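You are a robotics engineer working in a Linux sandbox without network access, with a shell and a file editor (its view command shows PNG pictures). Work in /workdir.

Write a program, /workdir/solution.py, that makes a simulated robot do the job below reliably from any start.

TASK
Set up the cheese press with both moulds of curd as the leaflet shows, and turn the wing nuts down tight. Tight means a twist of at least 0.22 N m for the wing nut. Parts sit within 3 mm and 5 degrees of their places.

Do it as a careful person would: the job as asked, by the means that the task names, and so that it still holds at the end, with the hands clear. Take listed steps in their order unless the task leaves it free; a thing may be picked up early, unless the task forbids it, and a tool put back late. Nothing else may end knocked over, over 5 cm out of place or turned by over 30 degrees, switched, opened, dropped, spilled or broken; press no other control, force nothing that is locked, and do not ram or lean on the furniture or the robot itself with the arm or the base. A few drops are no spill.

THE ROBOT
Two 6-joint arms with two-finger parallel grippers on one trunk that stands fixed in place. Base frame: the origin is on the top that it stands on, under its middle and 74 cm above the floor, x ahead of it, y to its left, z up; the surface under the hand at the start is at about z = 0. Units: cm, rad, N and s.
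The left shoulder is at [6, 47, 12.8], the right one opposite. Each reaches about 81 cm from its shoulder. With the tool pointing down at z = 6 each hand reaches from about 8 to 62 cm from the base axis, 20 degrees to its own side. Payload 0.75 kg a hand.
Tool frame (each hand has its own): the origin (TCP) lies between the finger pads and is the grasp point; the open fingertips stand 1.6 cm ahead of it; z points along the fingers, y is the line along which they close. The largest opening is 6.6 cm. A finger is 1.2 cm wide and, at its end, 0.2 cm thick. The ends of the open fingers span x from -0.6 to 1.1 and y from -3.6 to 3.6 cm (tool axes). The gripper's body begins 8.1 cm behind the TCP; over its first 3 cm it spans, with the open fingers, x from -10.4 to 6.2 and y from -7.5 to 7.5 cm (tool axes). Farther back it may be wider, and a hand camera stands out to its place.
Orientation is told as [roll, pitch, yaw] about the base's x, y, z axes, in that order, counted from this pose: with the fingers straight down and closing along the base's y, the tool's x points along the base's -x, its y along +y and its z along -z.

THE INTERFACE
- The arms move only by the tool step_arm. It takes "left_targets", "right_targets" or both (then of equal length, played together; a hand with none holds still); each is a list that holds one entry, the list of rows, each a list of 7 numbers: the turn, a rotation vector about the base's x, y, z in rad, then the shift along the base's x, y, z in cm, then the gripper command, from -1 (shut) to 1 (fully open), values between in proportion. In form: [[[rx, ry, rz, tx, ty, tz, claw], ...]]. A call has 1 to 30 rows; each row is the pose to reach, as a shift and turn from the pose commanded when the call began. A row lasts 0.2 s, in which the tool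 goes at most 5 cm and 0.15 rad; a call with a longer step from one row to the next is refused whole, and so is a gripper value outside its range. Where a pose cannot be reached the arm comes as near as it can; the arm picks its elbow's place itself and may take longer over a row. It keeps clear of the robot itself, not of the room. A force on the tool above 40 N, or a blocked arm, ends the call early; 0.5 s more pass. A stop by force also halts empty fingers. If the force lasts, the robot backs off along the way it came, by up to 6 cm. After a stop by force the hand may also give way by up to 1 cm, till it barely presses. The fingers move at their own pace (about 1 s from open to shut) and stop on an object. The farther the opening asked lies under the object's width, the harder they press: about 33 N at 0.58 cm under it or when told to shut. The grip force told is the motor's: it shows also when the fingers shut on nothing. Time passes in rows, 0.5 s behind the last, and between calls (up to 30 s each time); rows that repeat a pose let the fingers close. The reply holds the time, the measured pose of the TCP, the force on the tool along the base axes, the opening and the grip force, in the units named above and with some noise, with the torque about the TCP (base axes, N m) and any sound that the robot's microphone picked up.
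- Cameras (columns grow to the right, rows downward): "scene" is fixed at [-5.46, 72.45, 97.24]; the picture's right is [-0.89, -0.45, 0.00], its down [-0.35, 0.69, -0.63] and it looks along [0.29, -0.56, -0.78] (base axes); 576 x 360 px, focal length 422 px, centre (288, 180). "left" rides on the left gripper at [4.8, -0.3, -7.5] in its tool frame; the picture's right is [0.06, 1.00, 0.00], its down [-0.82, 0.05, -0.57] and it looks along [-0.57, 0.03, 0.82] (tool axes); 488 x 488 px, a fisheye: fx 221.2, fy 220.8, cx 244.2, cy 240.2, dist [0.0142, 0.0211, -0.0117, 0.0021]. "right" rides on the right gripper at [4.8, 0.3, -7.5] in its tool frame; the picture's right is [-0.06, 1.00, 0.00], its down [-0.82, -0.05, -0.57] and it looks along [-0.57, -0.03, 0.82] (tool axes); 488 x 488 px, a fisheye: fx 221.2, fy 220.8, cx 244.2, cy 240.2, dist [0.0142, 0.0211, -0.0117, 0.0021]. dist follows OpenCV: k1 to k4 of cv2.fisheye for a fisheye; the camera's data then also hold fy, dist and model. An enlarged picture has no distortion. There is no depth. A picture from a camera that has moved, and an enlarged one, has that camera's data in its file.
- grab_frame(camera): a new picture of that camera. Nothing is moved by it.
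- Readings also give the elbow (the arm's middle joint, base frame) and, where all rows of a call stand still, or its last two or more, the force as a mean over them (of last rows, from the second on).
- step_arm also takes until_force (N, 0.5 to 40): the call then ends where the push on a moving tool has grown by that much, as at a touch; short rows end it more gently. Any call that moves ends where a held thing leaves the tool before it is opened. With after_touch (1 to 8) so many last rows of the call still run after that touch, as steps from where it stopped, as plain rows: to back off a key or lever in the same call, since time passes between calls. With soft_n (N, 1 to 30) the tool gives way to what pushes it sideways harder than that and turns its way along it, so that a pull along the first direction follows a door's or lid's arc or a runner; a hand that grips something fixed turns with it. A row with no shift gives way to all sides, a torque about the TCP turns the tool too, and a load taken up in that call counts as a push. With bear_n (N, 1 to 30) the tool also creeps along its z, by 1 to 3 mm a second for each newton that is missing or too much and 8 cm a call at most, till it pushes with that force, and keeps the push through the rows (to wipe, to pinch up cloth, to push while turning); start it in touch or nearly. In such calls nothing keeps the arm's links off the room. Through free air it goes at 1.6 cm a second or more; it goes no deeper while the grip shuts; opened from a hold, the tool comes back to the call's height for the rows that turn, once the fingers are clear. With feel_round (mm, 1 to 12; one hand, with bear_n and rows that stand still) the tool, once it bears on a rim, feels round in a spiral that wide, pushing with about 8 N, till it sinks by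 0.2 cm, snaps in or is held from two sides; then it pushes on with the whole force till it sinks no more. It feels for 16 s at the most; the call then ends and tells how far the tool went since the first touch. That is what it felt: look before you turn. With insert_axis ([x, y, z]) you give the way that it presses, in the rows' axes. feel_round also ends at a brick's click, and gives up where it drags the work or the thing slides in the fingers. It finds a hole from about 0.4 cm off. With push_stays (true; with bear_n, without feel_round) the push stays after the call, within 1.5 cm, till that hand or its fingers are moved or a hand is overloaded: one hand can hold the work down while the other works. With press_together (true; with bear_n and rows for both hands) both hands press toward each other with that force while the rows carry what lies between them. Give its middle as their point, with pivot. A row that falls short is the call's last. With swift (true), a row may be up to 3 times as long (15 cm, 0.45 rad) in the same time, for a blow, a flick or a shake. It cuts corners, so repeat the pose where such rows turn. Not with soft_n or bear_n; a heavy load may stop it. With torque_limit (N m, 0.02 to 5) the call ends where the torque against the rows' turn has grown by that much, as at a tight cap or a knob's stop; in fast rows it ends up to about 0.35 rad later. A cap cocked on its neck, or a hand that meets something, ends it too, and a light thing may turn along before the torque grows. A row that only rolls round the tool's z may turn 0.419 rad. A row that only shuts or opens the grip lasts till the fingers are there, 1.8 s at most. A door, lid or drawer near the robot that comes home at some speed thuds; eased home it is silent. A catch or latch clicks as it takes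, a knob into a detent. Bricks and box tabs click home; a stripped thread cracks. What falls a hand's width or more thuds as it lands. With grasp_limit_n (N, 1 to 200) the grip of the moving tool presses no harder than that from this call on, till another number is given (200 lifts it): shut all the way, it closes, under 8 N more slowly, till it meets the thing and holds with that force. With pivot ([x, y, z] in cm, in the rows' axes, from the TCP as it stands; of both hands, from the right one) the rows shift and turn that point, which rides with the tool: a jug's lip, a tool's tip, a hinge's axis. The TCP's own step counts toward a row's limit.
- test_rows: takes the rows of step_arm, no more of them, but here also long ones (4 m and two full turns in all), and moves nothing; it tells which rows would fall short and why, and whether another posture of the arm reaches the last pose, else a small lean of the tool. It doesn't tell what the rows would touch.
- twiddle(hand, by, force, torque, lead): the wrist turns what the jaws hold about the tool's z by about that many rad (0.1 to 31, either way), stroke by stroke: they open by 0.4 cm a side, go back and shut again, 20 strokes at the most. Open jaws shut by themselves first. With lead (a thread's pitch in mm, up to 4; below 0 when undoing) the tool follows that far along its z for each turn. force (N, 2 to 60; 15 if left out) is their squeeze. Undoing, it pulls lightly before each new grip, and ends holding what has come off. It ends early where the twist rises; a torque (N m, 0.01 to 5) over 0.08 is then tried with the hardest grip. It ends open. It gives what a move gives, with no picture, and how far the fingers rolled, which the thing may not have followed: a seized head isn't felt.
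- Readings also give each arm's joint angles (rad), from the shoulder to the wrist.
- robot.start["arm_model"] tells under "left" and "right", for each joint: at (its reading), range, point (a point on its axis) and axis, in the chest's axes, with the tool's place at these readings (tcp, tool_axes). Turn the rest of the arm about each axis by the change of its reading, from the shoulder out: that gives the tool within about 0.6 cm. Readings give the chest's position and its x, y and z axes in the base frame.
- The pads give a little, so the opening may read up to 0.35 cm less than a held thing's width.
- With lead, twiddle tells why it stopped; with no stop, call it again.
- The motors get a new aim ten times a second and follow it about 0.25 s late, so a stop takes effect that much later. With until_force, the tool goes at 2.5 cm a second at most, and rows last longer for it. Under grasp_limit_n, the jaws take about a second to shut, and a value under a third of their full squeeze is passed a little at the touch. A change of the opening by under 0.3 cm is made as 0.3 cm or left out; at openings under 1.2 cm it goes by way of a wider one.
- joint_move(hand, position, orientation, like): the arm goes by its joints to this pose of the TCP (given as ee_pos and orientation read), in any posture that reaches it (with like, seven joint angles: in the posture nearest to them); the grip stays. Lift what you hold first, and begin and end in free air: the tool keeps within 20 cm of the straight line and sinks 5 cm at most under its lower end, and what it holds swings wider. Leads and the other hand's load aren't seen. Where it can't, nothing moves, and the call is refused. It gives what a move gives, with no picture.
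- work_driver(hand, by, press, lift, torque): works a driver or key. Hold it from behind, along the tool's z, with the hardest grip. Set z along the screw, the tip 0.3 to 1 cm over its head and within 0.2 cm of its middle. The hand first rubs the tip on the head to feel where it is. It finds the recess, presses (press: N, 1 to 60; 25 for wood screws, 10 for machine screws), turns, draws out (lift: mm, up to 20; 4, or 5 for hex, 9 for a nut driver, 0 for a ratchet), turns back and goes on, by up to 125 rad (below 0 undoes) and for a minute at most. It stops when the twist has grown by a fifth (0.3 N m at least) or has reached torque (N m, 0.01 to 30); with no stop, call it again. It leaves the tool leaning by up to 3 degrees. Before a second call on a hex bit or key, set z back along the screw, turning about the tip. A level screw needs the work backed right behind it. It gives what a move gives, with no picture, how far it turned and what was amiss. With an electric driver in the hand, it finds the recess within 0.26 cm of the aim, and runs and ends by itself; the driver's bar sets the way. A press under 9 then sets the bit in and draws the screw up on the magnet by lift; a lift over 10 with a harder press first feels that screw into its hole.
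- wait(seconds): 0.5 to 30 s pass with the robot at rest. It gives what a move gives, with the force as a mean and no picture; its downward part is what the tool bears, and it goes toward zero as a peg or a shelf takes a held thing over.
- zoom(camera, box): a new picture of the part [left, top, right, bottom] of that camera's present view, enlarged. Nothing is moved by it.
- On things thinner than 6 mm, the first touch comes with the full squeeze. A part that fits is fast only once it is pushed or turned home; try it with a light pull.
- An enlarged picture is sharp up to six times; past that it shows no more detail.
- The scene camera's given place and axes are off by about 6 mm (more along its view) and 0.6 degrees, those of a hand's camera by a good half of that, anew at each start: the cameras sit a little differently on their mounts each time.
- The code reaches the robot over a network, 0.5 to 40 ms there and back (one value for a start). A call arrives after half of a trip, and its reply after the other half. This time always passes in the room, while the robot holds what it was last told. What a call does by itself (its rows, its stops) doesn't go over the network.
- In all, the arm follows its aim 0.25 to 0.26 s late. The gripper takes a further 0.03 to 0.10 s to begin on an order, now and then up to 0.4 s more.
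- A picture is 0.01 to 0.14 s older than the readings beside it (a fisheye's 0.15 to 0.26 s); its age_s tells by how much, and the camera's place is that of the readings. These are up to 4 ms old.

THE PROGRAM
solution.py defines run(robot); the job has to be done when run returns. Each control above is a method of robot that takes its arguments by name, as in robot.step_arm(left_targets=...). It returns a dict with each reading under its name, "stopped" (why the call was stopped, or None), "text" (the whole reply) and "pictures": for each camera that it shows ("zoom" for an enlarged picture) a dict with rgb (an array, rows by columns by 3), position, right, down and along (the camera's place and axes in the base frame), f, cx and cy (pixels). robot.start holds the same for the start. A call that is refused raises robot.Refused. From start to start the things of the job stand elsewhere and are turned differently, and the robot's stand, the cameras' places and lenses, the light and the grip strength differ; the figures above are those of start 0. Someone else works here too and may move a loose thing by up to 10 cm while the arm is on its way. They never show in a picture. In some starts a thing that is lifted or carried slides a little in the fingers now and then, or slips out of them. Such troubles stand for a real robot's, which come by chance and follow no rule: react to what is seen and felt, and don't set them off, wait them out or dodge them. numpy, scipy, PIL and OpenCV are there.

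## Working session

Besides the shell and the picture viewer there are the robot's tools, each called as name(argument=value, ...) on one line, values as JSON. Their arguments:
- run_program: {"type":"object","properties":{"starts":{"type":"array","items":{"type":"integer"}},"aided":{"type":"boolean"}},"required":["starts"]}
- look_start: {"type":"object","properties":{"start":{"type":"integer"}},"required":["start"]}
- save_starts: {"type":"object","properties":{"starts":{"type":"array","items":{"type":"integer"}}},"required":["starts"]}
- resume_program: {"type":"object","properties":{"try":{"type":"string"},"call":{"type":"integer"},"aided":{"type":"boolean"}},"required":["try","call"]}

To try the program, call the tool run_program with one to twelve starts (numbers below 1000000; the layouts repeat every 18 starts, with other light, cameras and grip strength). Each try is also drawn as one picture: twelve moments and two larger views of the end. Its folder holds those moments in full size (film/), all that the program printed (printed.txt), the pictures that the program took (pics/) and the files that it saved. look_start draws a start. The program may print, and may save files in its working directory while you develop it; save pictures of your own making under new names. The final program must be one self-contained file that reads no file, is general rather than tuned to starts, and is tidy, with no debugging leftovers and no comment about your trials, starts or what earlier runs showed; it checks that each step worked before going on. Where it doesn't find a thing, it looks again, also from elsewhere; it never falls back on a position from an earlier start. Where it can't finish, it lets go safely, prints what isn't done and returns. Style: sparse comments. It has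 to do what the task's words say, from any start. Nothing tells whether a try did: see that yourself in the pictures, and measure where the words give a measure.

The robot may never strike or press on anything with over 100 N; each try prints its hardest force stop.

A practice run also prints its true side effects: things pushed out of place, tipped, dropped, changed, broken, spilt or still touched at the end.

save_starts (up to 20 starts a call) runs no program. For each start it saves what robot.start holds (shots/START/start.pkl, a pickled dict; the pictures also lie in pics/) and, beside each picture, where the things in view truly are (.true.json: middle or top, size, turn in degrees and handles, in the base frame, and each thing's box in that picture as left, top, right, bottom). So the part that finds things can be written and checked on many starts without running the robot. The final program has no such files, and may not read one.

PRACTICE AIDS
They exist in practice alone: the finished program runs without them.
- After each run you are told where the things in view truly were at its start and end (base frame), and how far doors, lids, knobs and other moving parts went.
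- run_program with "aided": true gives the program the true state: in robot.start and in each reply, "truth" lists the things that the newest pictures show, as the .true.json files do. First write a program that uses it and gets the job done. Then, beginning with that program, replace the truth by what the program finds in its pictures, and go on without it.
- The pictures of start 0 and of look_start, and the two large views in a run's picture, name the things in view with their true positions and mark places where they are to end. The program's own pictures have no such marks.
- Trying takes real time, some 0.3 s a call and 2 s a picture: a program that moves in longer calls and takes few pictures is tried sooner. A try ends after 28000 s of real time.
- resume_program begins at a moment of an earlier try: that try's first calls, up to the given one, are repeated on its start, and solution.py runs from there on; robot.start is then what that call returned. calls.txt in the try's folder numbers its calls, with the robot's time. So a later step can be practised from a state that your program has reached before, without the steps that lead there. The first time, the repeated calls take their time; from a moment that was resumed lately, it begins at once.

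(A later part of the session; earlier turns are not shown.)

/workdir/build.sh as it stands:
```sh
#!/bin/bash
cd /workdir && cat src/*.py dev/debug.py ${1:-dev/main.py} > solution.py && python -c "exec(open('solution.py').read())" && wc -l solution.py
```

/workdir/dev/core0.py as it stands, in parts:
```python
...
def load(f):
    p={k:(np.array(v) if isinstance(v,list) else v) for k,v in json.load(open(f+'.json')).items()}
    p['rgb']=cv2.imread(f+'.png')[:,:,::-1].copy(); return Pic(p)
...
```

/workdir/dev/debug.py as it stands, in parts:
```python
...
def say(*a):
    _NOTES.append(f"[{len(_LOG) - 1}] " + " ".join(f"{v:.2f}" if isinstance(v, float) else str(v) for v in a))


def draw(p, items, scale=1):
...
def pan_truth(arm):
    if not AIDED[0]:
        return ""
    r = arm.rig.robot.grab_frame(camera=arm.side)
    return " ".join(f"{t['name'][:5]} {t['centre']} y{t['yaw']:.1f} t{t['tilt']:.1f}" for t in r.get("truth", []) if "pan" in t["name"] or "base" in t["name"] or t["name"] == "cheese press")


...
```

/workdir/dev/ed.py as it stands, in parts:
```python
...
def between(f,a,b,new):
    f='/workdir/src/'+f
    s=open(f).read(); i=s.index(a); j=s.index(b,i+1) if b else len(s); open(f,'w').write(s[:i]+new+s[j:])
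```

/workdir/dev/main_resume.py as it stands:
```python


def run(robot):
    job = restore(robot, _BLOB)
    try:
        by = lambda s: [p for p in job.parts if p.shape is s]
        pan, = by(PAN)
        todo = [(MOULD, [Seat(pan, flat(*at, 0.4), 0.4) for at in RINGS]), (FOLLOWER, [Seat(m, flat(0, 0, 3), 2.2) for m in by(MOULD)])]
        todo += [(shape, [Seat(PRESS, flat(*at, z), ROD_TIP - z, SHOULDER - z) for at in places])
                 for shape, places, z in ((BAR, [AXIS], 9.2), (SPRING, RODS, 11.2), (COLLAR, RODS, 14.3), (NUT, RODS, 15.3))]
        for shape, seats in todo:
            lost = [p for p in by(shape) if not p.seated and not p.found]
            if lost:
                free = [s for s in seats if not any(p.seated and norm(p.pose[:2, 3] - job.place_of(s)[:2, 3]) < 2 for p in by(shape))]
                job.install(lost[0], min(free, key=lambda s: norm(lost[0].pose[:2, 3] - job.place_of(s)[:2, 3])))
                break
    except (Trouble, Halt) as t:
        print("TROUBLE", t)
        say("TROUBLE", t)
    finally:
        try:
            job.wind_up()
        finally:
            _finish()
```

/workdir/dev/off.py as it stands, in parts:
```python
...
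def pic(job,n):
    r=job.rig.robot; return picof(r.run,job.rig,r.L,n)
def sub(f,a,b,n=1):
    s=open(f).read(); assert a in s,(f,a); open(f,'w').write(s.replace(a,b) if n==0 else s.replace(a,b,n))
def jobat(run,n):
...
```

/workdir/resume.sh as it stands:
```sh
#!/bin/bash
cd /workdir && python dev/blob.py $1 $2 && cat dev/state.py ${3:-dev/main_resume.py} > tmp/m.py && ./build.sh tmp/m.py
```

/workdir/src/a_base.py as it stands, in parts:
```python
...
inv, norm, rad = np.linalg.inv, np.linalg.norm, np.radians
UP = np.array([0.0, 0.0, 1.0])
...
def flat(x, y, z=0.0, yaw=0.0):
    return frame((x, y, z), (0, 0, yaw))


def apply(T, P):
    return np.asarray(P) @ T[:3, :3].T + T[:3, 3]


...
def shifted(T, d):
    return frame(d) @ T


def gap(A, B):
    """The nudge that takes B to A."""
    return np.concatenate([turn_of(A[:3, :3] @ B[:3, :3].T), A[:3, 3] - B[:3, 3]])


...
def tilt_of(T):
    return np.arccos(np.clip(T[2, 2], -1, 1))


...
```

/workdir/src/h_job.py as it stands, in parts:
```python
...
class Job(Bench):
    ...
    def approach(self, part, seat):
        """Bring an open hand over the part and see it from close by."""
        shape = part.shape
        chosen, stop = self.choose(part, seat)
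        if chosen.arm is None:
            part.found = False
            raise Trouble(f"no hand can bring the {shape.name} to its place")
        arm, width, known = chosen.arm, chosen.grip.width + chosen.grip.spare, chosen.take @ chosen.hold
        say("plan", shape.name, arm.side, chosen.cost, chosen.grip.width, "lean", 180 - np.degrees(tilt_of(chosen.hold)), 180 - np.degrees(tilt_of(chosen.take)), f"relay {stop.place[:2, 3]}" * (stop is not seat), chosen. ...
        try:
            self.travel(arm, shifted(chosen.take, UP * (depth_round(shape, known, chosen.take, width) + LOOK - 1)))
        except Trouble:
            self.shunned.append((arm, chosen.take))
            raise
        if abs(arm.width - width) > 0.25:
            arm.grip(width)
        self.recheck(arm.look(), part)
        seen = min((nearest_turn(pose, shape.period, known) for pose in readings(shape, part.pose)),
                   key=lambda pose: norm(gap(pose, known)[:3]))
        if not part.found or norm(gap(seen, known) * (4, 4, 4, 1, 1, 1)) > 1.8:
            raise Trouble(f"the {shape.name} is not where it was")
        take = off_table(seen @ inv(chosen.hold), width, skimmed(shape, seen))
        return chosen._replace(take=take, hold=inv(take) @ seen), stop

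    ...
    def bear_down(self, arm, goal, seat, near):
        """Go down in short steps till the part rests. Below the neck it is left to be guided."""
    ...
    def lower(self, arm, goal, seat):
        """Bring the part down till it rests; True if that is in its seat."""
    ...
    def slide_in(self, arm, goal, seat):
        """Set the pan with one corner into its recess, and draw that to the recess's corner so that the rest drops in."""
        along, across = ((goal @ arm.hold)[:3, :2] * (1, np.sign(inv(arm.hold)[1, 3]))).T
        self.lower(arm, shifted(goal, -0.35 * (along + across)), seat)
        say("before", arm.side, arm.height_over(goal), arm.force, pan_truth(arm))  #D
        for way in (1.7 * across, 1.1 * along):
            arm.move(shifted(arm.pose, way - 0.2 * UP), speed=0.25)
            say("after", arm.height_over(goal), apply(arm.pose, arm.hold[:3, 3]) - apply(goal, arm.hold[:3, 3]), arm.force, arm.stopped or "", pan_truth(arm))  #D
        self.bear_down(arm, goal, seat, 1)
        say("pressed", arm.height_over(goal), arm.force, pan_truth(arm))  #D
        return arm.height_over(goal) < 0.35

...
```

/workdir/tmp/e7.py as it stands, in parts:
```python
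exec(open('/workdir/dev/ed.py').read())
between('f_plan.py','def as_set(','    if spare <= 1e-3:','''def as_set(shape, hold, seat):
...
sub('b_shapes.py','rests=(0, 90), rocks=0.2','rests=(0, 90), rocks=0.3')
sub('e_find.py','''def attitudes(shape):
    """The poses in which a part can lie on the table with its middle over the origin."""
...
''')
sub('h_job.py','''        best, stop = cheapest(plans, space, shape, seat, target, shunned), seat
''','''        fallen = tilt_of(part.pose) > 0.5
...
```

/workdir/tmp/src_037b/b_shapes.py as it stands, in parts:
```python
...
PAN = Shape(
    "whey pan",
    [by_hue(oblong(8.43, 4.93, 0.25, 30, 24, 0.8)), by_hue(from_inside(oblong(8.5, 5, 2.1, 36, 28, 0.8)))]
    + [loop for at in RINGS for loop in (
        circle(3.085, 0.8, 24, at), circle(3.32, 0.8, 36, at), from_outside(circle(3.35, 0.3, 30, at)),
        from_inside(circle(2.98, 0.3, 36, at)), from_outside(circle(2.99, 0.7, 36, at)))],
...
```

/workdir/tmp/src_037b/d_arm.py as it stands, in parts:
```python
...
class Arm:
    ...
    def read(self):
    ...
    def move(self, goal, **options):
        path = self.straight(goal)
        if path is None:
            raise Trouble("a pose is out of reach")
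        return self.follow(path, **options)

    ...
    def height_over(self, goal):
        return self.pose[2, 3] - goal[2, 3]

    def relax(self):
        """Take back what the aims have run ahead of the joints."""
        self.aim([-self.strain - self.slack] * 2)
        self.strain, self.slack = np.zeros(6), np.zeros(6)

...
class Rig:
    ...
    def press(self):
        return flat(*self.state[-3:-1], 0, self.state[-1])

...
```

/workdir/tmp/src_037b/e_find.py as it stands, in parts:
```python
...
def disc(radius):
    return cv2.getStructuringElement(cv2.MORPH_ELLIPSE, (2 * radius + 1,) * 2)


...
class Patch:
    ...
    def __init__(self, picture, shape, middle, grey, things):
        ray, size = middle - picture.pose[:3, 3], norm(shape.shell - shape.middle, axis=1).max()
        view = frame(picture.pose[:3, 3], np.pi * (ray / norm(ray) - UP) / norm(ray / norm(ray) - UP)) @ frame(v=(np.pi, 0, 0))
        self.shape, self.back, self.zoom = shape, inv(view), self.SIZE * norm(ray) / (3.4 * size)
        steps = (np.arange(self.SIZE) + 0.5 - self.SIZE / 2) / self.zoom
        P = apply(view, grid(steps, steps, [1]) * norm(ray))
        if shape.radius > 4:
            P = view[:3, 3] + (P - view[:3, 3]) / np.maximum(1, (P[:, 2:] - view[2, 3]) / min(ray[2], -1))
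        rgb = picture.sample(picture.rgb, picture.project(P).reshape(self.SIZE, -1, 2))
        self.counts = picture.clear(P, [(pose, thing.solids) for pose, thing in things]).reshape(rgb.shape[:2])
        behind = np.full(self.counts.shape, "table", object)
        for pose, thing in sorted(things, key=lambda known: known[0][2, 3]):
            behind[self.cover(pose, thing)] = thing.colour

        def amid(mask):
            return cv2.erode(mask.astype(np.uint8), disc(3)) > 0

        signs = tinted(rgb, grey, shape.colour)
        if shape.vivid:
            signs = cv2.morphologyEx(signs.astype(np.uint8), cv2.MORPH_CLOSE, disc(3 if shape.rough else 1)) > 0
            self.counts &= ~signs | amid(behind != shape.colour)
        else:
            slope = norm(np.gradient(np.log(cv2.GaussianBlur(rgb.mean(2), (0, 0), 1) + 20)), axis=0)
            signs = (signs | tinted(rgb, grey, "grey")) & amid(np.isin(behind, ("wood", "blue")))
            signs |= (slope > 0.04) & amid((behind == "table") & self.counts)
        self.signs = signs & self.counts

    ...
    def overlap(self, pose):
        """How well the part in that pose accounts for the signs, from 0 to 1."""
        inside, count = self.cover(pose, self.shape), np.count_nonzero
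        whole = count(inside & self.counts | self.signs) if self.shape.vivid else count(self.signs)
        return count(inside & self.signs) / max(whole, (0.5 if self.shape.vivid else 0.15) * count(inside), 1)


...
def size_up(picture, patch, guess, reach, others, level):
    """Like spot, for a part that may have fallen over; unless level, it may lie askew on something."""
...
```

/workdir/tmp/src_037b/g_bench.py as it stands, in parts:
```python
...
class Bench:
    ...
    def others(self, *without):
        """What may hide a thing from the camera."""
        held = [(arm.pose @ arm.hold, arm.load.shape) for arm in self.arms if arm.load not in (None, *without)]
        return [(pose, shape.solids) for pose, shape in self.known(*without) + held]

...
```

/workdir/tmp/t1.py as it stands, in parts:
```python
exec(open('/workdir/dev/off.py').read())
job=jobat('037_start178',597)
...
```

View /workdir/tmp/m.png

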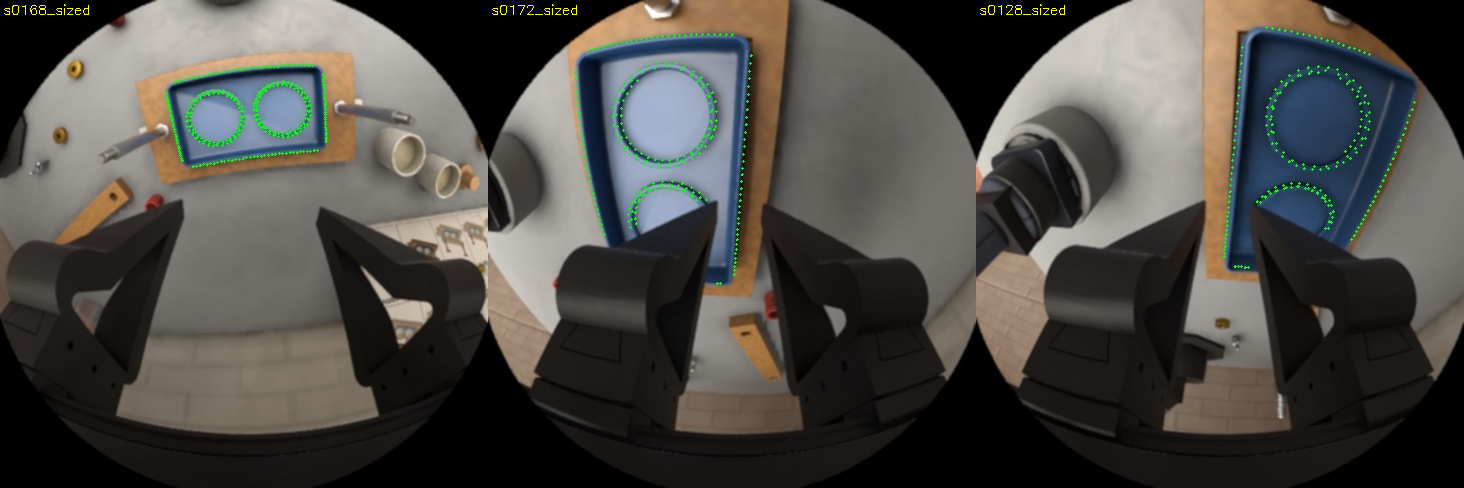

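```bash
cd /workdir && for d in runs/037_start* runs/038_start*; do echo "== $d $(grep -m1 'plan whey' $d/notes.txt | cut -d' ' -f5)"; grep "\] before\|\] after\|placed whey" $d/notes.txt | head -8 | cut -c1-110; done
```

```text
== runs/037_start161 left
[98] before left 0.19 [-0.4  1.3 13.7] 
[99] after 0.18 [-0.26 -0.29  0.26] [ 7.2 -5.2  5.2]  
[100] after 0.04 [-0.27  0.19  0.18] [  7.4 -12.    1.5]  
[110] placed whey pan 0.82 140 [1.3  0.03 0.12] [-0.02  0.12 -0.17] true [24.9, 5.1, 3.0] y-90 t0
[114] placed whey pan 0.99 140 [ 0.04 -0.41 -0.07] [-0.05  0.11  0.06] true [24.9, 5.1, 3.0] y-90 t0
== runs/037_start168 left
[88] before left 0.46 [-1.3  1.8  9.9] 
[89] after 0.40 [-0.1  -0.32  0.46] [ 5.3 -5.2  4.8]  
[90] after 0.16 [-0.09  0.17  0.28] [  7.7 -15.5   1.3]  
[100] placed whey pan 1.00 135 [ 0.02 -0.07  0.01] [-0.07  0.08  0.12] true [29.9, 0.1, 3.0] y-90 t0
[104] placed whey pan 1.00 137 [-0.05 -0.4  -0.06] [-0.08  0.11  0.07] true [29.9, 0.1, 3.0] y-90 t0
== runs/037_start169 left
[100] before left 0.56 [ 0.1  2.1 11.7] 
[101] after 0.48 [ 0.02 -0.07  0.55] [ 5.6 -5.3  5.3]  
[102] after 0.37 [0.01 0.24 0.51] [  6.6 -16.3   3.2]  
[112] placed whey pan 1.00 129 [ 0.06 -0.35 -0.05] [-0.07  0.1   0.11] true [24.9, -4.9, 3.0] y-90 t0
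[116] placed whey pan 1.00 137 [ 0.18 -0.51 -0.04] [-0.09  0.09  0.11] true [24.9, -4.9, 3.0] y-90 t0
== runs/037_start170 left
[109] before left -0.48 [ 1.2 -0.8 11.2] 
[110] after -0.93 [ 0.37  0.22 -0.97] [-3.9  3.   4.6]  
[111] after -1.10 [ 0.35 -0.07 -1.1 ] [-7.1 17.2 14.5]  
[120] placed whey pan 1.00 140 [ 0.06 -0.24  0.11] [ 0.1  -0.13  0.03] true [20.1, -0.1, 3.0] y-90 t0
[124] placed whey pan 1.00 140 [-0.35 -0.37 -0.03] [ 0.09 -0.19  0.04] true [20.1, -0.1, 3.0] y-90 t0
== runs/037_start171 left
[95] before left 0.42 [-1.2  0.  11.2] 
[96] after 0.27 [-0.16  0.05  0.24] [ 3.8 -2.7  4.3]  
[97] after -0.01 [-0.21  0.31 -0.  ] [  5.6 -16.4   1.1]  
[107] placed whey pan 1.00 140 [-0.09 -0.1   0.  ] [-0.07  0.08  0.08] true [24.9, 0.1, 3.0] y-90 t0
[111] placed whey pan 1.00 140 [ 0.05 -0.32 -0.15] [-0.09  0.15  0.04] true [24.9, 0.1, 3.0] y-90 t0
== runs/037_start172 left
[92] before left 0.50 [ 0.1 -0.7  9.1] 
[93] after -0.04 [ 0.19  0.21 -0.04] [-5.8  4.8  4. ]  
[94] after -0.07 [ 0.19  0.04 -0.01] [-10.4  22.6  12. ]  
[104] placed whey pan 0.99 140 [ 0.03 -0.01  0.  ] [ 0.12 -0.13  0.16] true [20.1, -0.1, 3.0] y-90 t0
[108] placed whey pan 1.00 140 [-0.1  -0.73 -0.32] [ 0.11 -0.1   0.1 ] true [20.1, -0.1, 3.0] y-90 t0
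== runs/037_start173 left
[87] before left 0.41 [-0.7  0.8 13.2] 
[88] after 0.41 [-0.12 -0.47  0.51] [ 6.2 -5.   4.7]  
[89] after 0.25 [-0.11  0.19  0.38] [ 5.8 -7.   2.6]  
[99] placed whey pan 1.00 137 [-0.2  -0.12 -0.04] [-0.07  0.06  0.07] true [29.9, 10.1, 3.0] y-90 t0
[103] placed whey pan 1.00 140 [-0.2  -0.41 -0.11] [-0.07  0.11  0.08] true [29.9, 10.1, 3.0] y-90 t0
== runs/037_start174 left
[116] before left 0.38 [-1.7  0.5 11.4] 
[117] after 0.30 [-0.07 -0.11  0.39] [ 4.9 -6.3  5.1]  
[118] after 0.33 [-0.07  0.03  0.49] [  8.4 -16.    1.6]  
[127] placed whey pan 0.89 139 [ 0.84 -0.14  0.14] [-0.02  0.08 -0.08] true [29.9, 0.1, 3.0] y-90 t0
[131] placed whey pan 1.00 140 [-0.07 -0.43 -0.07] [-0.04  0.09  0.06] true [29.9, 0.1, 3.0] y-90 t0
== runs/037_start175 left
[99] before left 0.40 [-0.1  2.9  8.6] 
[100] after 0.34 [-0.07 -0.4   0.41] [ 3.7 -0.8  0. ]  
[101] after 0.05 [-0.03  0.2   0.13] [  4.9 -11.5   1.8]  
[113] placed whey pan 1.00 138 [ 0.01 -0.07 -0.02] [-0.07  0.07  0.09] true [19.9, -4.9, 3.0] y90 t0
[117] placed whey pan 1.00 140 [-0.13 -0.34 -0.1 ] [-0.09  0.11  0.05] true [19.9, -4.9, 3.0] y90 t0
== runs/037_start176 left
[88] before left 0.53 [-2.3  3.1 11.3] 
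[89] after 0.36 [-0.03 -0.22  0.4 ] [ 5.7 -5.4  4.8]  
[90] after 0.20 [-0.03  0.23  0.3 ] [  7.  -13.1   0.8]  
[100] placed whey pan 1.00 137 [-0.09 -0.08  0.14] [-0.02  0.05  0.11] true [25.0, 5.1, 3.0] y-90 t0
[104] placed whey pan 1.00 140 [ 0.01 -0.58 -0.  ] [-0.03  0.09  0.09] true [25.0, 5.1, 3.0] y-90 t0
== runs/037_start177 left
[94] before left 0.48 [-0.9  0.1  8.6] 
[95] after -0.01 [0.13 0.14 0.09] [-9.5  6.4  5.9]  
[96] after -0.03 [0.12 0.11 0.17] [-17.2  19.2  17.2]  
[106] placed whey pan 1.00 140 [-0.13 -0.06 -0.07] [ 0.09 -0.05  0.07] true [30.1, 10.0, 3.0] y-90 t0
[110] placed whey pan 1.00 140 [-0.05 -0.5  -0.17] [ 0.08 -0.03  0.06] true [30.1, 10.0, 3.0] y-90 t0
== runs/037_start178 left
[93] before left 0.17 [-1.4 -0.6  6.7] 
[94] after 0.23 [-0.27 -0.38  0.28] [ 2.8 -4.3  4. ]  
[95] after 0.23 [-0.67  0.36  0.27] [ 2.2 -5.3  1.7]  
[104] placed whey pan 0.47 128 [-2.08 -3.36 -0.95] [-0.25 -0.33 -0.26] true [24.1, -4.7, 3.7] y-93 t0
[108] placed whey pan 0.63 140 [ 1.34 -1.68 -2.53] [-0.31 -0.42 -0.5 ] true [24.1, -4.7, 3.7] y-93 t0
[112] placed whey pan 0.78 125 [-2.19 -2.61 -3.78] [-0.7   0.35  0.53] true [24.1, -4.7, 3.7] y-93 t0
[150] before right 0.28 [-1.1 -1.3 11.9] 
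[151] after 0.23 [-0.08 -0.23  0.29] [5.3 3.7 3. ]  
== runs/038_start179 left
[90] before left 0.58 [-0.6  1.9  8.9] 
[91] after 0.40 [-0.15 -0.34  0.48] [ 6.2 -4.8  3.3]  
[92] after 0.24 [-0.15  0.32  0.34] [  5.5 -10.5   1.1]  
[102] placed whey pan 0.98 138 [ 0.42 -0.24  0.13] [-0.02  0.05  0.16] true [24.9, 5.1, 3.0] y-90 t0
[106] placed whey pan 0.99 140 [-0.06 -1.7  -0.13] [-0.07  0.13  0.23] true [24.9, 5.1, 3.0] y-90 t0
== runs/038_start180 left
[103] before left 0.60 [0.3 2.  8.6] 
[104] after 0.35 [-0.03 -0.14  0.4 ] [ 5.9 -5.2  2.6]  
[105] after 0.26 [-0.02  0.32  0.36] [  6.2 -11.2   1.2]  
[115] placed whey pan 1.00 140 [-0.13 -0.18 -0.01] [-0.08  0.09  0.05] true [24.9, 0.1, 3.0] y-90 t0
[119] placed whey pan 1.00 140 [-0.08 -0.23 -0.09] [-0.07  0.1   0.03] true [24.9, 0.1, 3.0] y-90 t0
== runs/038_start181 left
[106] before left 0.45 [-1.2  0.6 15.6] 
[107] after 0.44 [-0.13 -0.13  0.53] [ 6.5 -3.3  6.3]  
[108] after 0.32 [-0.13  0.13  0.46] [  8.8 -12.6   1.3]  
[118] placed whey pan 0.99 137 [-0.04 -0.04  0.07] [-0.06  0.07  0.15] true [29.9, 10.1, 3.0] y90 t0
[122] placed whey pan 0.99 140 [-0.05 -1.31 -0.03] [-0.05  0.12  0.21] true [29.9, 10.1, 3.0] y90 t0
== runs/038_start182 left
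[92] before left 0.45 [-0.2  0.6 12.3] 
[93] after 0.46 [-0.24 -0.09  0.54] [ 4.8 -5.4  3.1]  
[94] after 0.37 [-0.43  0.11  0.47] [  6.1 -14.8   0.7]  
[104] placed whey pan 0.93 136 [ 0.26 -0.1   0.09] [-0.03  0.05  0.13] true [29.9, 0.1, 3.0] y-90 t0
[108] placed whey pan 1.00 140 [ 0.06 -0.98 -0.23] [-0.1   0.07  0.14] true [29.9, 0.1, 3.0] y-90 t0
== runs/038_start183 left
[92] before left 0.45 [-0.6  1.1 16.8] 
[93] after 0.45 [-0.04 -0.16  0.55] [ 4.9 -4.2  8.3]  
[94] after 0.18 [-0.03  0.24  0.3 ] [  7.7 -16.1   0.9]  
[104] placed whey pan 1.00 140 [ 0.02 -0.15  0.01] [-0.07  0.09  0.08] true [24.9, 0.1, 3.0] y-90 t0
[108] placed whey pan 1.00 140 [-0.09 -0.46 -0.05] [-0.07  0.11  0.08] true [24.9, 0.1, 3.0] y-90 t0
== runs/038_start184 left
[99] before left 0.50 [-1.2  4.   9.3] 
[100] after 0.33 [-0.19 -0.46  0.42] [ 3.7 -4.7  5.5]  
[101] after 0.09 [-0.16  0.22  0.21] [  5.  -11.8   1.7]  
[111] placed whey pan 1.00 125 [-0.11 -0.23 -0.02] [-0.08  0.09  0.05] true [24.9, -4.9, 3.0] y-90 t0
[115] placed whey pan 1.00 132 [-0.01 -0.38 -0.1 ] [-0.07  0.11  0.06] true [24.9, -4.9, 3.0] y-90 t0
== runs/038_start185 left
[99] before left 0.40 [-2.8  4.9  8.4] 
[100] after 0.22 [-0.17 -0.57  0.29] [ 6.2 -5.1  2.8]  
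[101] after 0.09 [-0.17  0.2   0.17] [  6.4 -11.6   1.2]  
[111] placed whey pan 1.00 140 [-0.1  -0.13 -0.01] [-0.08  0.09  0.04] true [29.9, 0.1, 3.0] y-90 t0
[115] placed whey pan 1.00 140 [-0.16 -0.11 -0.1 ] [-0.05  0.05  0.04] true [29.9, 0.1, 3.0] y-90 t0
== runs/038_start186 left
[103] before left 0.40 [-1.1  1.5 14.8] 
[104] after 0.36 [-0.09 -0.37  0.44] [ 5.5 -5.3  4.7]  
[105] after 0.10 [-0.11  0.26  0.21] [  6.5 -12.9   1.6]  
[115] placed whey pan 0.84 138 [-2.14 -1.16 -0.33] [ 0.01  0.14 -0.  ] true [29.9, 0.1, 3.0] y-90 t0
[119] placed whey pan 1.00 137 [-0.18 -0.48 -0.22] [-0.05  0.05  0.09] true [29.9, 0.1, 3.0] y-90 t0
[123] placed whey pan 1.00 134 [-0.   -0.05  0.08] [-0.06  0.1   0.1 ] true [29.9, 0.1, 3.0] y-90 t0
== runs/038_start187 left
[91] before left 0.45 [-1.6  2.4 11.5] 
[92] after 0.29 [-0.2  -0.27  0.34] [ 3.8 -5.   5.3]  
[93] after 0.10 [-0.21  0.01  0.19] [  5.9 -17.2   0.6]  
[103] placed whey pan 1.00 128 [-0.19 -0.15 -0.05] [-0.08  0.08  0.06] true [24.9, -4.9, 3.0] y-90 t0
[107] placed whey pan 1.00 132 [-0.03 -0.2  -0.12] [-0.07  0.09  0.07] true [24.9, -4.9, 3.0] y-90 t0
== runs/038_start188 left
[102] before left 0.36 [0.1 1.1 8.1] 
[103] after -0.10 [ 0.34  0.1  -0.09] [-4.6  7.1  3.1]  
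[104] after -0.13 [ 0.33  0.12 -0.03] [-10.8  25.7  13.1]  
[113] placed whey pan 1.00 140 [-0.05  3.5  -1.14] [-0.06 -0.03  0.41] true [20.0, 0.0, 3.4] y-91 t4
[117] placed whey pan 1.00 140 [ 0.12  3.22 -1.1 ] [-0.05 -0.01  0.39] true [20.0, 0.0, 3.4] y-91 t4
[121] placed whey pan 1.00 134 [-0.11  3.52 -1.05] [-0.02  0.01  0.41] true [20.0, 0.0, 3.4] y-91 t4
[146] before left 0.09 [0.4 1.6 9.7] 
[147] after 0.09 [ 0.07 -0.81  0.18] [ 5.5 -4.3  1.1]  
== runs/038_start189 left
[97] before left 0.35 [-0.2  0.2 13.1] 
[98] after 0.28 [-0.13 -0.35  0.33] [ 5.  -6.   4.9]  
[99] after 0.10 [-0.16  0.28  0.19] [  6.1 -12.2  -1.3]  
[109] placed whey pan 1.00 140 [-0.05 -0.28 -0.02] [-0.07  0.09  0.03] true [24.9, 0.1, 3.0] y-90 t0
[113] placed whey pan 1.00 140 [-0.07 -0.16 -0.13] [-0.07  0.11  0.02] true [24.9, 0.1, 3.0] y-90 t0
== runs/038_start190 left
[102] before left -0.21 [ 0.7 -0.2 12.4] 
[103] after -0.26 [ 0.13  0.13 -0.21] [-7.8 12.6 11.3]  
[104] after -0.30 [ 0.12  0.12 -0.17] [-10.8  26.3  18.1]  
[113] placed whey pan 1.00 137 [ 0.02  3.58 -1.32] [-0.1  -0.    0.43] true [20.0, 0.0, 3.4] y-91 t4
[117] placed whey pan 1.00 140 [-0.07  3.36 -1.3 ] [-0.1   0.01  0.4 ] true [20.0, 0.0, 3.4] y-91 t4
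[121] placed whey pan 1.00 134 [ 0.    3.54 -1.1 ] [-0.12  0.11  0.44] true [20.0, 0.0, 3.4] y-91 t4
[149] before left 0.51 [-1.4  1.3 11.1] 
[150] after 0.36 [-0.08 -0.62  0.43] [ 3.6 -3.   3.7]  
```

```bash
cd /workdir && cat dev/main_pan.py; cat > tmp/e.py <<'E'
exec(open('/workdir/dev/ed.py').read())
between('h_job.py','''        along, across = ((goal @ arm.hold)''','''        self.bear_down(arm, goal, seat, 1)''','''        def draw(way, beyond):
            arm.move(shifted(arm.pose, way * (beyond - way @ gap(arm.pose, goal)[3:]) - 0.2 * UP), speed=0.25)
            say("after", arm.height_over(goal), apply(arm.pose, arm.hold[:3, 3]) - apply(goal, arm.hold[:3, 3]), arm.force, arm.stopped or "", pan_truth(arm))  #D

        along, across = ((goal @ arm.hold)[:3, :2] * (1, np.sign(inv(arm.hold)[1, 3]))).T
        self.lower(arm, shifted(goal, -0.35 * (along + across)), seat)
        say("before", arm.side, arm.height_over(goal), arm.force, pan_truth(arm))  #D
        draw(across, 1.35)
        draw(along, 0.85)
        arm.relax()
        draw(across, 1.35)
''')
sub('e_find.py',"disc(3 if shape.rough else 1))","disc(14 if shape is PAN else 3 if shape.rough else 1))")
sub('h_job.py','''        if not part.found or norm(gap(seen, known) * (4, 4, 4, 1, 1, 1)) > 1.8:
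''','''        self.shunned += [(arm, chosen.take)] * (not part.found)
        if not part.found or norm(gap(seen, known) * (4, 4, 4, 1, 1, 1)) > 1.8:
''')
E
python tmp/e.py; cat > tmp/t2.py <<'E'
exec(open('/workdir/dev/off.py').read())
S=pickle.load(open('/workdir/runs/038_start188/states.pkl','rb')); print(list(S))
job=jobat('038_start188',172)
part=job.parts[0]
for n in (124,128,168,172,192):
    p=job.pic(n)
    guess=part.pose
    patch=job.patch(p,part,apply(guess,PAN.middle))
    pose,w=size_up(p,patch,guess,1.6,job.others(part),False)
    print(n,pose[:3,3],np.degrees(tilt_of(pose)),w,patch.overlap(pose))
E
python tmp/t2.py
```

```text
def run(robot):
    job = restore(robot, _BLOB)
    AIDED[0] = True
    try:
        pan, = [p for p in job.parts if p.shape is PAN]
        seat = Seat(PRESS, flat(0, 0, 1.8), BASE_TOP - 1.8)
        slide = job.slide_in
        for off in ((0, 0), (0.2, 0), (-0.2, 0), (0, 0.2), (0, -0.2), (0.2, 0.2), (-0.2, -0.2), (0.2, -0.2), (-0.2, 0.2)):
            say("OFFSET", off)
            PROBES[:] = [job.rig.press[:3, :2] @ off[:2]] * 3
            job.slide_in = (lambda *a: job.lower(*a) or True) if len(off) > 2 else slide
            for _ in range(3):
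                try:
                    job.seek([pan])
                    job.bring(pan, seat)
                    say("RESULT ok", pan_truth(job.active[0]))
                    say("SITS", job.sits_right(pan, seat)); pan.pose = nudged(pan.pose, np.r_[0.02, 0, 0, 0, 0, 0])
                    break
                except Trouble as t:
                    say("RESULT", t)
                    job.recover()
    except Trouble as t:
        print("TROUBLE", t)
        say("TROUBLE", t)
    finally:
        try:
            job.wind_up()
        finally:
            _finish()
[73, 172, 192, 212, 232, 252, 272, 292, 312, 332, 352, 372, 392]
124 [19.88 -0.02  2.28] 4.154859627452622 0.7793057038996578 0.9246889325474787
128 [19.96  0.1   2.14] 0.4750444898530159 0.7032702085216308 0.9435857805255023
168 [19.86 -0.2   2.34] 2.4828293470126526 0.7834476409521319 0.9308996088657105
172 [19.94 -0.18  2.27] 2.3719233167312064 0.7734445039363668 0.9364833462432223
192 [19.91 -0.16  2.22] 2.4949969137204855 0.7692296810212312 0.9340996168582375
```

```bash
cd /workdir && python - <<'E'
s=open('dev/main_pan.py').read()
s=s.replace("((0, 0), (0.2, 0), (-0.2, 0), (0, 0.2), (0, -0.2), (0.2, 0.2), (-0.2, -0.2), (0.2, -0.2), (-0.2, 0.2))","((0, 0), (0.15, 0), (-0.15, 0), (0, 0.15), (0, -0.15), (0, 0))")
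s=s.replace("        slide = job.slide_in\n","""        slide = job.slide_in
        old = globals()['stance']
        def far(arm, space, pose, period, hold, *a, **k):
            if period and norm(pose[:2, 3] - job.rig.press[:2, 3]) < 2:
                best = (np.inf, None)
                for yaw in (0, np.pi):
                    P = pose @ flat(0, 0, 0, yaw)
                    if (P @ inv(hold))[0, 3] > pose[0, 3]:
                        best = old(arm, space, P, 7, hold, *a, **k)
                return best
            return old(arm, space, pose, period, hold, *a, **k)
        globals()['stance'] = far
""")
open('dev/main_pan_far.py','w').write(s)
E
./resume.sh 038_start188 73 dev/main_pan_far.py | tail -2
```

```text
2147 solution.py
```

resume_program(try="038_start188", call=73, aided=true)

```text
start 188: the program ran to its end; ended at 444 s after 313 calls; force stops 0; side effects: none; picture: runs/039_start188/film.png
truly, at the start (base frame, cm): whey pan middle [9.0, 25.9, 1.2], turned -116.0 degrees; press bar middle [31.2, -32.0, 1.0], turned -69.0 degrees; cheese mould middle [25.6, 20.0, 2.6], turned -79.0 degrees; follower middle [30.3, 38.5, 2.0], turned -116.0 degrees; press spring middle [2.6, -14.7, 1.5], turned -123.0 degrees; spring collar middle [6.7, -22.7, 0.5], turned -120.0 degrees; cheese mould middle [29.3, 29.1, 2.6], turned -113.0 degrees; follower middle [22.3, 43.8, 2.0], turned -87.0 degrees; press spring middle [29.9, -15.6, 1.5], turned -55.0 degrees; spring collar middle [15.2, -29.1, 0.5], turned -100.0 degrees; wing nut middle [4.9, -33.4, 1.3], turned -71.0 degrees; wing nut middle [18.3, -36.4, 1.3], turned -74.0 degrees; leaflet middle [47.9, 35.5, 13.3], turned -88.0 degrees; water jug middle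 [58.0, -50.0, 10.5], turned -75.0 degrees
truly, at the end (base frame, cm): whey pan middle [20.0, -0.1, 3.0], turned -89.0 degrees; press bar middle [31.2, -32.0, 1.0], turned -69.0 degrees; cheese mould middle [25.6, 20.0, 2.6], turned -79.0 degrees; follower middle [30.3, 38.5, 2.0], turned -116.0 degrees; press spring middle [2.6, -14.7, 1.5], turned -123.0 degrees; spring collar middle [6.7, -22.7, 0.5], turned -120.0 degrees; cheese mould middle [29.3, 29.1, 2.6], turned -113.0 degrees; follower middle [22.3, 43.8, 2.0], turned -87.0 degrees; press spring middle [29.9, -15.6, 1.5], turned -55.0 degrees; spring collar middle [15.2, -29.1, 0.5], turned -100.0 degrees; wing nut middle [4.9, -33.4, 1.3], turned -71.0 degrees; wing nut middle [18.3, -36.4, 1.3], turned -74.0 degrees; leaflet middle [47.9, 35.5, 13.3], turned -88.0 degrees; water jug middle [58.0, -50.0, 10.5], turned -75.0 degrees
Not in place: 1 x bar, 2 x follower, 2 x mould, 2 x spring, 2 x collar, 2 x wing nut
```

```bash
cd /workdir && grep "OFFSET\|plan\|\] before\|\] after\|pressed\|RESULT\|SITS\|trouble" runs/039_start188/notes.txt | cut -c1-190
```

```text
[0] OFFSET (0, 0)
[0] plan whey pan left 3.05 0.28 lean 0.00 0.00  [13.19 23.56  2.51]
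[32] before left 0.23 [ 2.  -3.9 13.4] whey  [19.2, 0.1, 3.4] y-91.0 t4.0
[34] after 0.20 [0.02 0.19 0.22] [-6.9  8.  11.5]  whey  [19.8, 0.1, 3.4] y-93.0 t4.0
[36] after 0.17 [0.02 0.18 0.25] [-10.6  20.5  17.9]  whey  [19.8, 0.1, 3.4] y-93.0 t4.0
[39] after 0.17 [-0.    0.28  0.31] [-7.8 12.5  6. ]  whey  [19.8, 0.1, 3.4] y-93.0 t4.0
[41] pressed 0.17 [-4.3  4.2 12.4] whey  [19.8, 0.1, 3.4] y-93.0 t4.0
[45] RESULT ok whey  [19.8, 0.1, 3.4] y-93.0 t4.0
[58] SITS False
[58] OFFSET (0.15, 0)
[61] plan whey pan right 5.33 0.28 lean 0.00 4.17  [24.68  0.08  4.62]
[95] before right 0.36 [ 0.3  0.7 12.2] whey  [19.6, 0.3, 3.7] y-90.0 t5.0
[97] after 0.32 [0.16 0.56 0.37] [-7.1 -6.1  9.5]  whey  [20.0, 0.6, 3.4] y-90.0 t3.0
[99] after 0.09 [ 0.27 -0.14  0.07] [ 1.2 14.5  1.9]  whey  [20.1, -0.1, 3.1] y-90.0 t1.0
[102] after -0.05 [ 0.24 -0.17 -0.  ] [-6.2 -7.2  4. ]  whey  [20.1, -0.1, 3.0] y-90.0 t0.0
[104] pressed -0.06 [-4.5 -3.5 10.6] whey  [20.1, -0.1, 3.0] y-90.0 t0.0
[108] RESULT ok whey  [20.1, -0.1, 3.0] y-90.0 t0.0
[118] SITS True
[118] OFFSET (-0.15, 0)
[118] plan whey pan right 5.58 0.28 lean 0.00 1.15  [24.85  0.09  4.46]
[149] before right 0.35 [-0.4 -1.5  8.1] whey  [19.6, 0.7, 3.7] y-89.0 t1.0
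[151] after 0.04 [0.19 0.82 0.04] [-4.6 -4.3  7. ]  whey  [20.0, 1.0, 3.4] y-89.0 t3.0
[153] after -0.05 [ 0.27 -0.34 -0.05] [ 0.4 11.   1.1]  whey  [20.1, -0.1, 3.3] y-90.0 t2.0
[156] after -0.31 [ 0.28 -0.31 -0.28] [-6.1 -7.   3.3]  whey  [20.1, 0.0, 3.0] y-90.0 t0.0
[157] pressed -0.31 [-6.1 -7.   3.3] whey  [20.1, 0.0, 3.0] y-90.0 t0.0
[161] RESULT ok whey  [20.1, 0.0, 3.0] y-90.0 t0.0
[170] SITS True
[170] OFFSET (0, 0.15)
[170] plan whey pan right 5.58 0.28 lean 0.00 1.15  [24.88  0.07  4.46]
[196] before right 0.31 [-0.1 -1.4  8.1] whey  [19.6, 0.5, 3.7] y-89.0 t1.0
[198] after -0.00 [0.18 0.75 0.03] [-5.7 -6.5  6.7]  whey  [20.1, 0.8, 3.4] y-90.0 t2.0
[200] after -0.07 [ 0.17 -0.21 -0.05] [ 1.6 11.5  0.8]  whey  [20.1, -0.1, 3.3] y-90.0 t2.0
[203] after -0.24 [ 0.15 -0.06 -0.17] [-5.4 -4.5  1.4]  whey  [20.1, 0.1, 3.1] y-90.0 t1.0
[205] pressed -0.33 [-3.5 -1.1  7.5] whey  [20.1, 0.1, 3.0] y-90.0 t0.0
[209] RESULT ok whey  [20.0, 0.0, 3.0] y-89.0 t0.0
[218] SITS True
[218] OFFSET (0, -0.15)
[218] plan whey pan right 5.60 0.28 lean 0.00 1.15  [24.78  0.15  4.46]
[244] before right 0.10 [ 0.7  1.2 16.3] whey  [19.4, 0.4, 3.7] y-90.0 t5.0
[246] after 0.01 [0.32 0.58 0.03] [-5.1 -4.2 14.1]  whey  [19.9, 0.7, 3.4] y-89.0 t2.0
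[248] after -0.26 [ 0.49 -0.25 -0.28] [ 2.9 16.   2.6]  whey  [20.1, -0.1, 3.1] y-90.0 t1.0
[251] after -0.27 [ 0.47 -0.27 -0.26] [-4.8 -4.   3.3]  whey  [20.1, -0.1, 3.1] y-90.0 t1.0
[253] pressed -0.26 [-4.9 -4.6 10.7] whey  [20.1, -0.1, 3.1] y-90.0 t1.0
[257] RESULT ok whey  [20.1, -0.1, 3.0] y-90.0 t0.0
[266] SITS True
[266] OFFSET (0, 0)
[266] plan whey pan right 5.58 0.28 lean 0.00 1.15  [24.85  0.08  4.46]
[290] before right 0.28 [-1.3 -2.7  7.2] whey  [19.4, 0.4, 3.7] y-89.0 t1.0
[292] after -0.01 [0.19 0.61 0.04] [-5.8 -5.4  3.5]  whey  [19.9, 0.7, 3.4] y-89.0 t2.0
[294] after 0.03 [ 0.34 -0.3   0.04] [ 0.2 12.   1.3]  whey  [20.1, -0.1, 3.5] y-90.0 t3.0
[297] after -0.30 [ 0.28 -0.27 -0.23] [-5.4 -6.4  2.3]  whey  [20.0, -0.1, 3.1] y-90.0 t1.0
[299] pressed -0.40 [-3.6 -2.4 10.6] whey  [20.1, 0.0, 3.0] y-90.0 t0.0
[303] RESULT ok whey  [20.0, -0.1, 3.0] y-89.0 t0.0
[312] SITS True
```

```bash
cd /workdir && cat > tmp/e.py <<'E'
exec(open('/workdir/dev/ed.py').read())
sub('h_job.py','''        along, across = ((goal @ arm.hold)[:3, :2] * (1, np.sign(inv(arm.hold)[1, 3]))).T
''','''        along, across = ((goal @ arm.hold)[:3, :2] * (1, np.sign(inv(arm.hold)[1, 3]))).T
        along *= np.sign(along @ (arm.chain.shoulder - goal[:3, 3]))
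''')
E
python tmp/e.py; sed -i 's/        globals()\[.stance.\] = far/        globals()["stance"] = far; job.shunned += []; globals()["within_reach"] = lambda arm, pose: arm.side == "left"/' dev/main_pan_far.py; ./resume.sh 038_start188 73 dev/main_pan_far.py | tail -2
```

```text
2148 solution.py
```

resume_program(try="038_start188", call=73, aided=true)

```text
start 188: the program ran to its end; ended at 410 s after 291 calls; force stops 0; side effects: none; picture: runs/040_start188/film.png
truly, at the start (base frame, cm): whey pan middle [9.0, 25.9, 1.2], turned -116.0 degrees; press bar middle [31.2, -32.0, 1.0], turned -69.0 degrees; cheese mould middle [25.6, 20.0, 2.6], turned -79.0 degrees; follower middle [30.3, 38.5, 2.0], turned -116.0 degrees; press spring middle [2.6, -14.7, 1.5], turned -123.0 degrees; spring collar middle [6.7, -22.7, 0.5], turned -120.0 degrees; cheese mould middle [29.3, 29.1, 2.6], turned -113.0 degrees; follower middle [22.3, 43.8, 2.0], turned -87.0 degrees; press spring middle [29.9, -15.6, 1.5], turned -55.0 degrees; spring collar middle [15.2, -29.1, 0.5], turned -100.0 degrees; wing nut middle [4.9, -33.4, 1.3], turned -71.0 degrees; wing nut middle [18.3, -36.4, 1.3], turned -74.0 degrees; leaflet middle [47.9, 35.5, 13.3], turned -88.0 degrees; water jug middle [58.0, -50.0, 10.5], turned -75.0 degrees
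truly, at the end (base frame, cm): whey pan middle [20.1, -0.1, 3.0], turned -90.0 degrees; press bar middle [31.2, -32.0, 1.0], turned -69.0 degrees; cheese mould middle [25.6, 20.0, 2.6], turned -79.0 degrees; follower middle [30.3, 38.5, 2.0], turned -116.0 degrees; press spring middle [2.6, -14.7, 1.5], turned -123.0 degrees; spring collar middle [6.7, -22.7, 0.5], turned -120.0 degrees; cheese mould middle [29.3, 29.1, 2.6], turned -113.0 degrees; follower middle [22.3, 43.8, 2.0], turned -87.0 degrees; press spring middle [29.9, -15.6, 1.5], turned -55.0 degrees; spring collar middle [15.2, -29.1, 0.5], turned -100.0 degrees; wing nut middle [4.9, -33.4, 1.3], turned -71.0 degrees; wing nut middle [18.3, -36.4, 1.3], turned -74.0 degrees; leaflet middle [47.9, 35.5, 13.3], turned -88.0 degrees; water jug middle [58.0, -50.0, 10.5], turned -75.0 degrees
Not in place: 1 x bar, 2 x follower, 2 x mould, 2 x spring, 2 x collar, 2 x wing nut
```

```bash
cd /workdir && grep "OFFSET\|plan\|\] before\|\] after\|pressed\|RESULT\|SITS\|trouble" runs/040_start188/notes.txt | cut -c1-190
```

```text
[0] OFFSET (0, 0)
[0] plan whey pan left 3.05 0.28 lean 0.00 0.00  [13.19 23.56  2.51]
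[25] before left 0.38 [-0.9  5.3  8.3] whey  [19.3, -0.6, 3.7] y-90.0 t3.0
[27] after 0.26 [ 0.45 -0.92  0.21] [-4.1  4.4  6.3]  whey  [20.0, -1.1, 3.5] y-91.0 t3.0
[29] after 0.09 [ 0.56  0.31 -0.  ] [  1.8 -12.8   1.5]  whey  [20.1, 0.1, 3.2] y-90.0 t1.0
[32] after -0.12 [ 0.56  0.13 -0.2 ] [-5.   5.4  3.8]  whey  [20.1, -0.1, 3.1] y-90.0 t1.0
[34] pressed -0.12 [-2.   0.5 13.7] whey  [20.1, -0.1, 3.1] y-90.0 t1.0
[38] RESULT ok whey  [20.1, -0.1, 3.0] y-90.0 t0.0
[47] SITS True
[47] OFFSET (0.15, 0)
[47] plan whey pan left 5.60 0.28 lean 0.00 1.15  [24.85 -0.42  4.45]
[73] before left 0.56 [-0.3  4.3 12.3] whey  [19.5, -0.8, 3.7] y-91.0 t5.0
[75] after 0.60 [ 0.24 -1.01  0.59] [-5.6  3.9 12.1]  whey  [20.0, -1.2, 3.6] y-91.0 t3.0
[77] after 0.19 [0.37 0.44 0.16] [-0.8 -9.8  5. ]  whey  [20.1, 0.1, 3.1] y-90.0 t1.0
[80] after 0.19 [0.31 0.25 0.22] [-8.   9.6  4.9]  whey  [20.1, -0.1, 3.2] y-90.0 t3.0
[82] pressed 0.19 [-5.7  1.2 14.2] whey  [20.1, -0.1, 3.2] y-90.0 t2.0
[87] RESULT ok whey  [20.0, -0.1, 3.0] y-90.0 t0.0
[96] SITS True
[96] OFFSET (-0.15, 0)
[96] plan whey pan left 5.60 0.28 lean 0.00 1.15  [24.82 -0.4   4.45]
[120] before left 0.52 [-1.6  2.7 14.8] whey  [19.5, -0.3, 3.7] y-90.0 t5.0
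[122] after 0.49 [ 0.32 -0.75  0.49] [-6.9  7.1 12.1]  whey  [20.1, -0.8, 3.5] y-90.0 t3.0
[124] after 0.21 [0.37 0.14 0.18] [  0.8 -14.7   3.6]  whey  [20.1, 0.1, 3.2] y-90.0 t1.0
[127] after 0.16 [ 0.4  -0.05  0.19] [-7.5 10.   6.7]  whey  [20.1, -0.1, 3.2] y-90.0 t2.0
[129] pressed 0.16 [-6.   5.1 12.9] whey  [20.1, -0.1, 3.2] y-90.0 t2.0
[134] RESULT ok whey  [20.1, -0.1, 3.0] y-90.0 t0.0
[143] SITS True
[143] OFFSET (0, 0.15)
[143] plan whey pan left 5.59 0.28 lean 0.00 1.15  [24.86 -0.43  4.45]
[169] before left 0.53 [ 1.1  0.5 13.4] whey  [19.7, -0.5, 3.7] y-90.0 t5.0
[171] after 0.54 [ 0.22 -0.81  0.56] [-5.3  6.5  9.9]  whey  [20.1, -0.9, 3.6] y-90.0 t3.0
[173] after 0.25 [0.23 0.21 0.24] [  0.1 -12.7   2.5]  whey  [20.1, 0.1, 3.2] y-90.0 t2.0
[176] after 0.18 [0.17 0.07 0.22] [-7.6  9.   3.6]  whey  [20.1, -0.1, 3.2] y-90.0 t2.0
[178] pressed 0.18 [-5.7  5.1 11.5] whey  [20.1, -0.1, 3.2] y-90.0 t2.0
[182] RESULT ok whey  [20.0, -0.1, 3.0] y-91.0 t0.0
[192] SITS True
[192] OFFSET (0, -0.15)
[192] plan whey pan left 5.60 0.28 lean 0.00 1.15  [24.8  -0.39  4.45]
[221] before left 0.55 [-0.7  1.8 15.6] whey  [19.3, -0.5, 3.7] y-90.0 t5.0
[223] after 0.56 [ 0.47 -0.87  0.6 ] [-4.2  3.9 11. ]  whey  [20.0, -0.9, 3.6] y-91.0 t4.0
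[225] after 0.28 [0.57 0.23 0.28] [  2.8 -13.6   2.4]  whey  [20.1, 0.1, 3.3] y-90.0 t2.0
[228] after 0.17 [0.55 0.19 0.23] [-5.4  6.3  3. ]  whey  [20.1, 0.0, 3.2] y-90.0 t3.0
[230] pressed 0.17 [-4.7  2.5  9.6] whey  [20.1, 0.0, 3.2] y-90.0 t3.0
[234] RESULT ok whey  [20.1, 0.1, 3.0] y-90.0 t0.0
[243] SITS True
[243] OFFSET (0, 0)
[243] plan whey pan left 5.61 0.28 lean 0.00 1.15  [24.85 -0.32  4.45]
[268] before left 0.51 [ 0.6  2.1 14.9] whey  [19.4, -0.5, 3.7] y-90.0 t5.0
[270] after 0.50 [ 0.24 -0.8   0.49] [-6.   5.8 13.2]  whey  [20.0, -0.9, 3.6] y-91.0 t3.0
[272] after 0.14 [0.4  0.27 0.11] [  1.3 -11.3   2.3]  whey  [20.1, 0.1, 3.1] y-90.0 t1.0
[275] after 0.14 [0.37 0.07 0.16] [-5.4  5.   4.7]  whey  [20.1, -0.1, 3.2] y-90.0 t2.0
[277] pressed 0.14 [-3.7  0.5 13.4] whey  [20.1, -0.1, 3.2] y-90.0 t2.0
[281] RESULT ok whey  [20.1, -0.1, 3.0] y-90.0 t0.0
[290] SITS True
```

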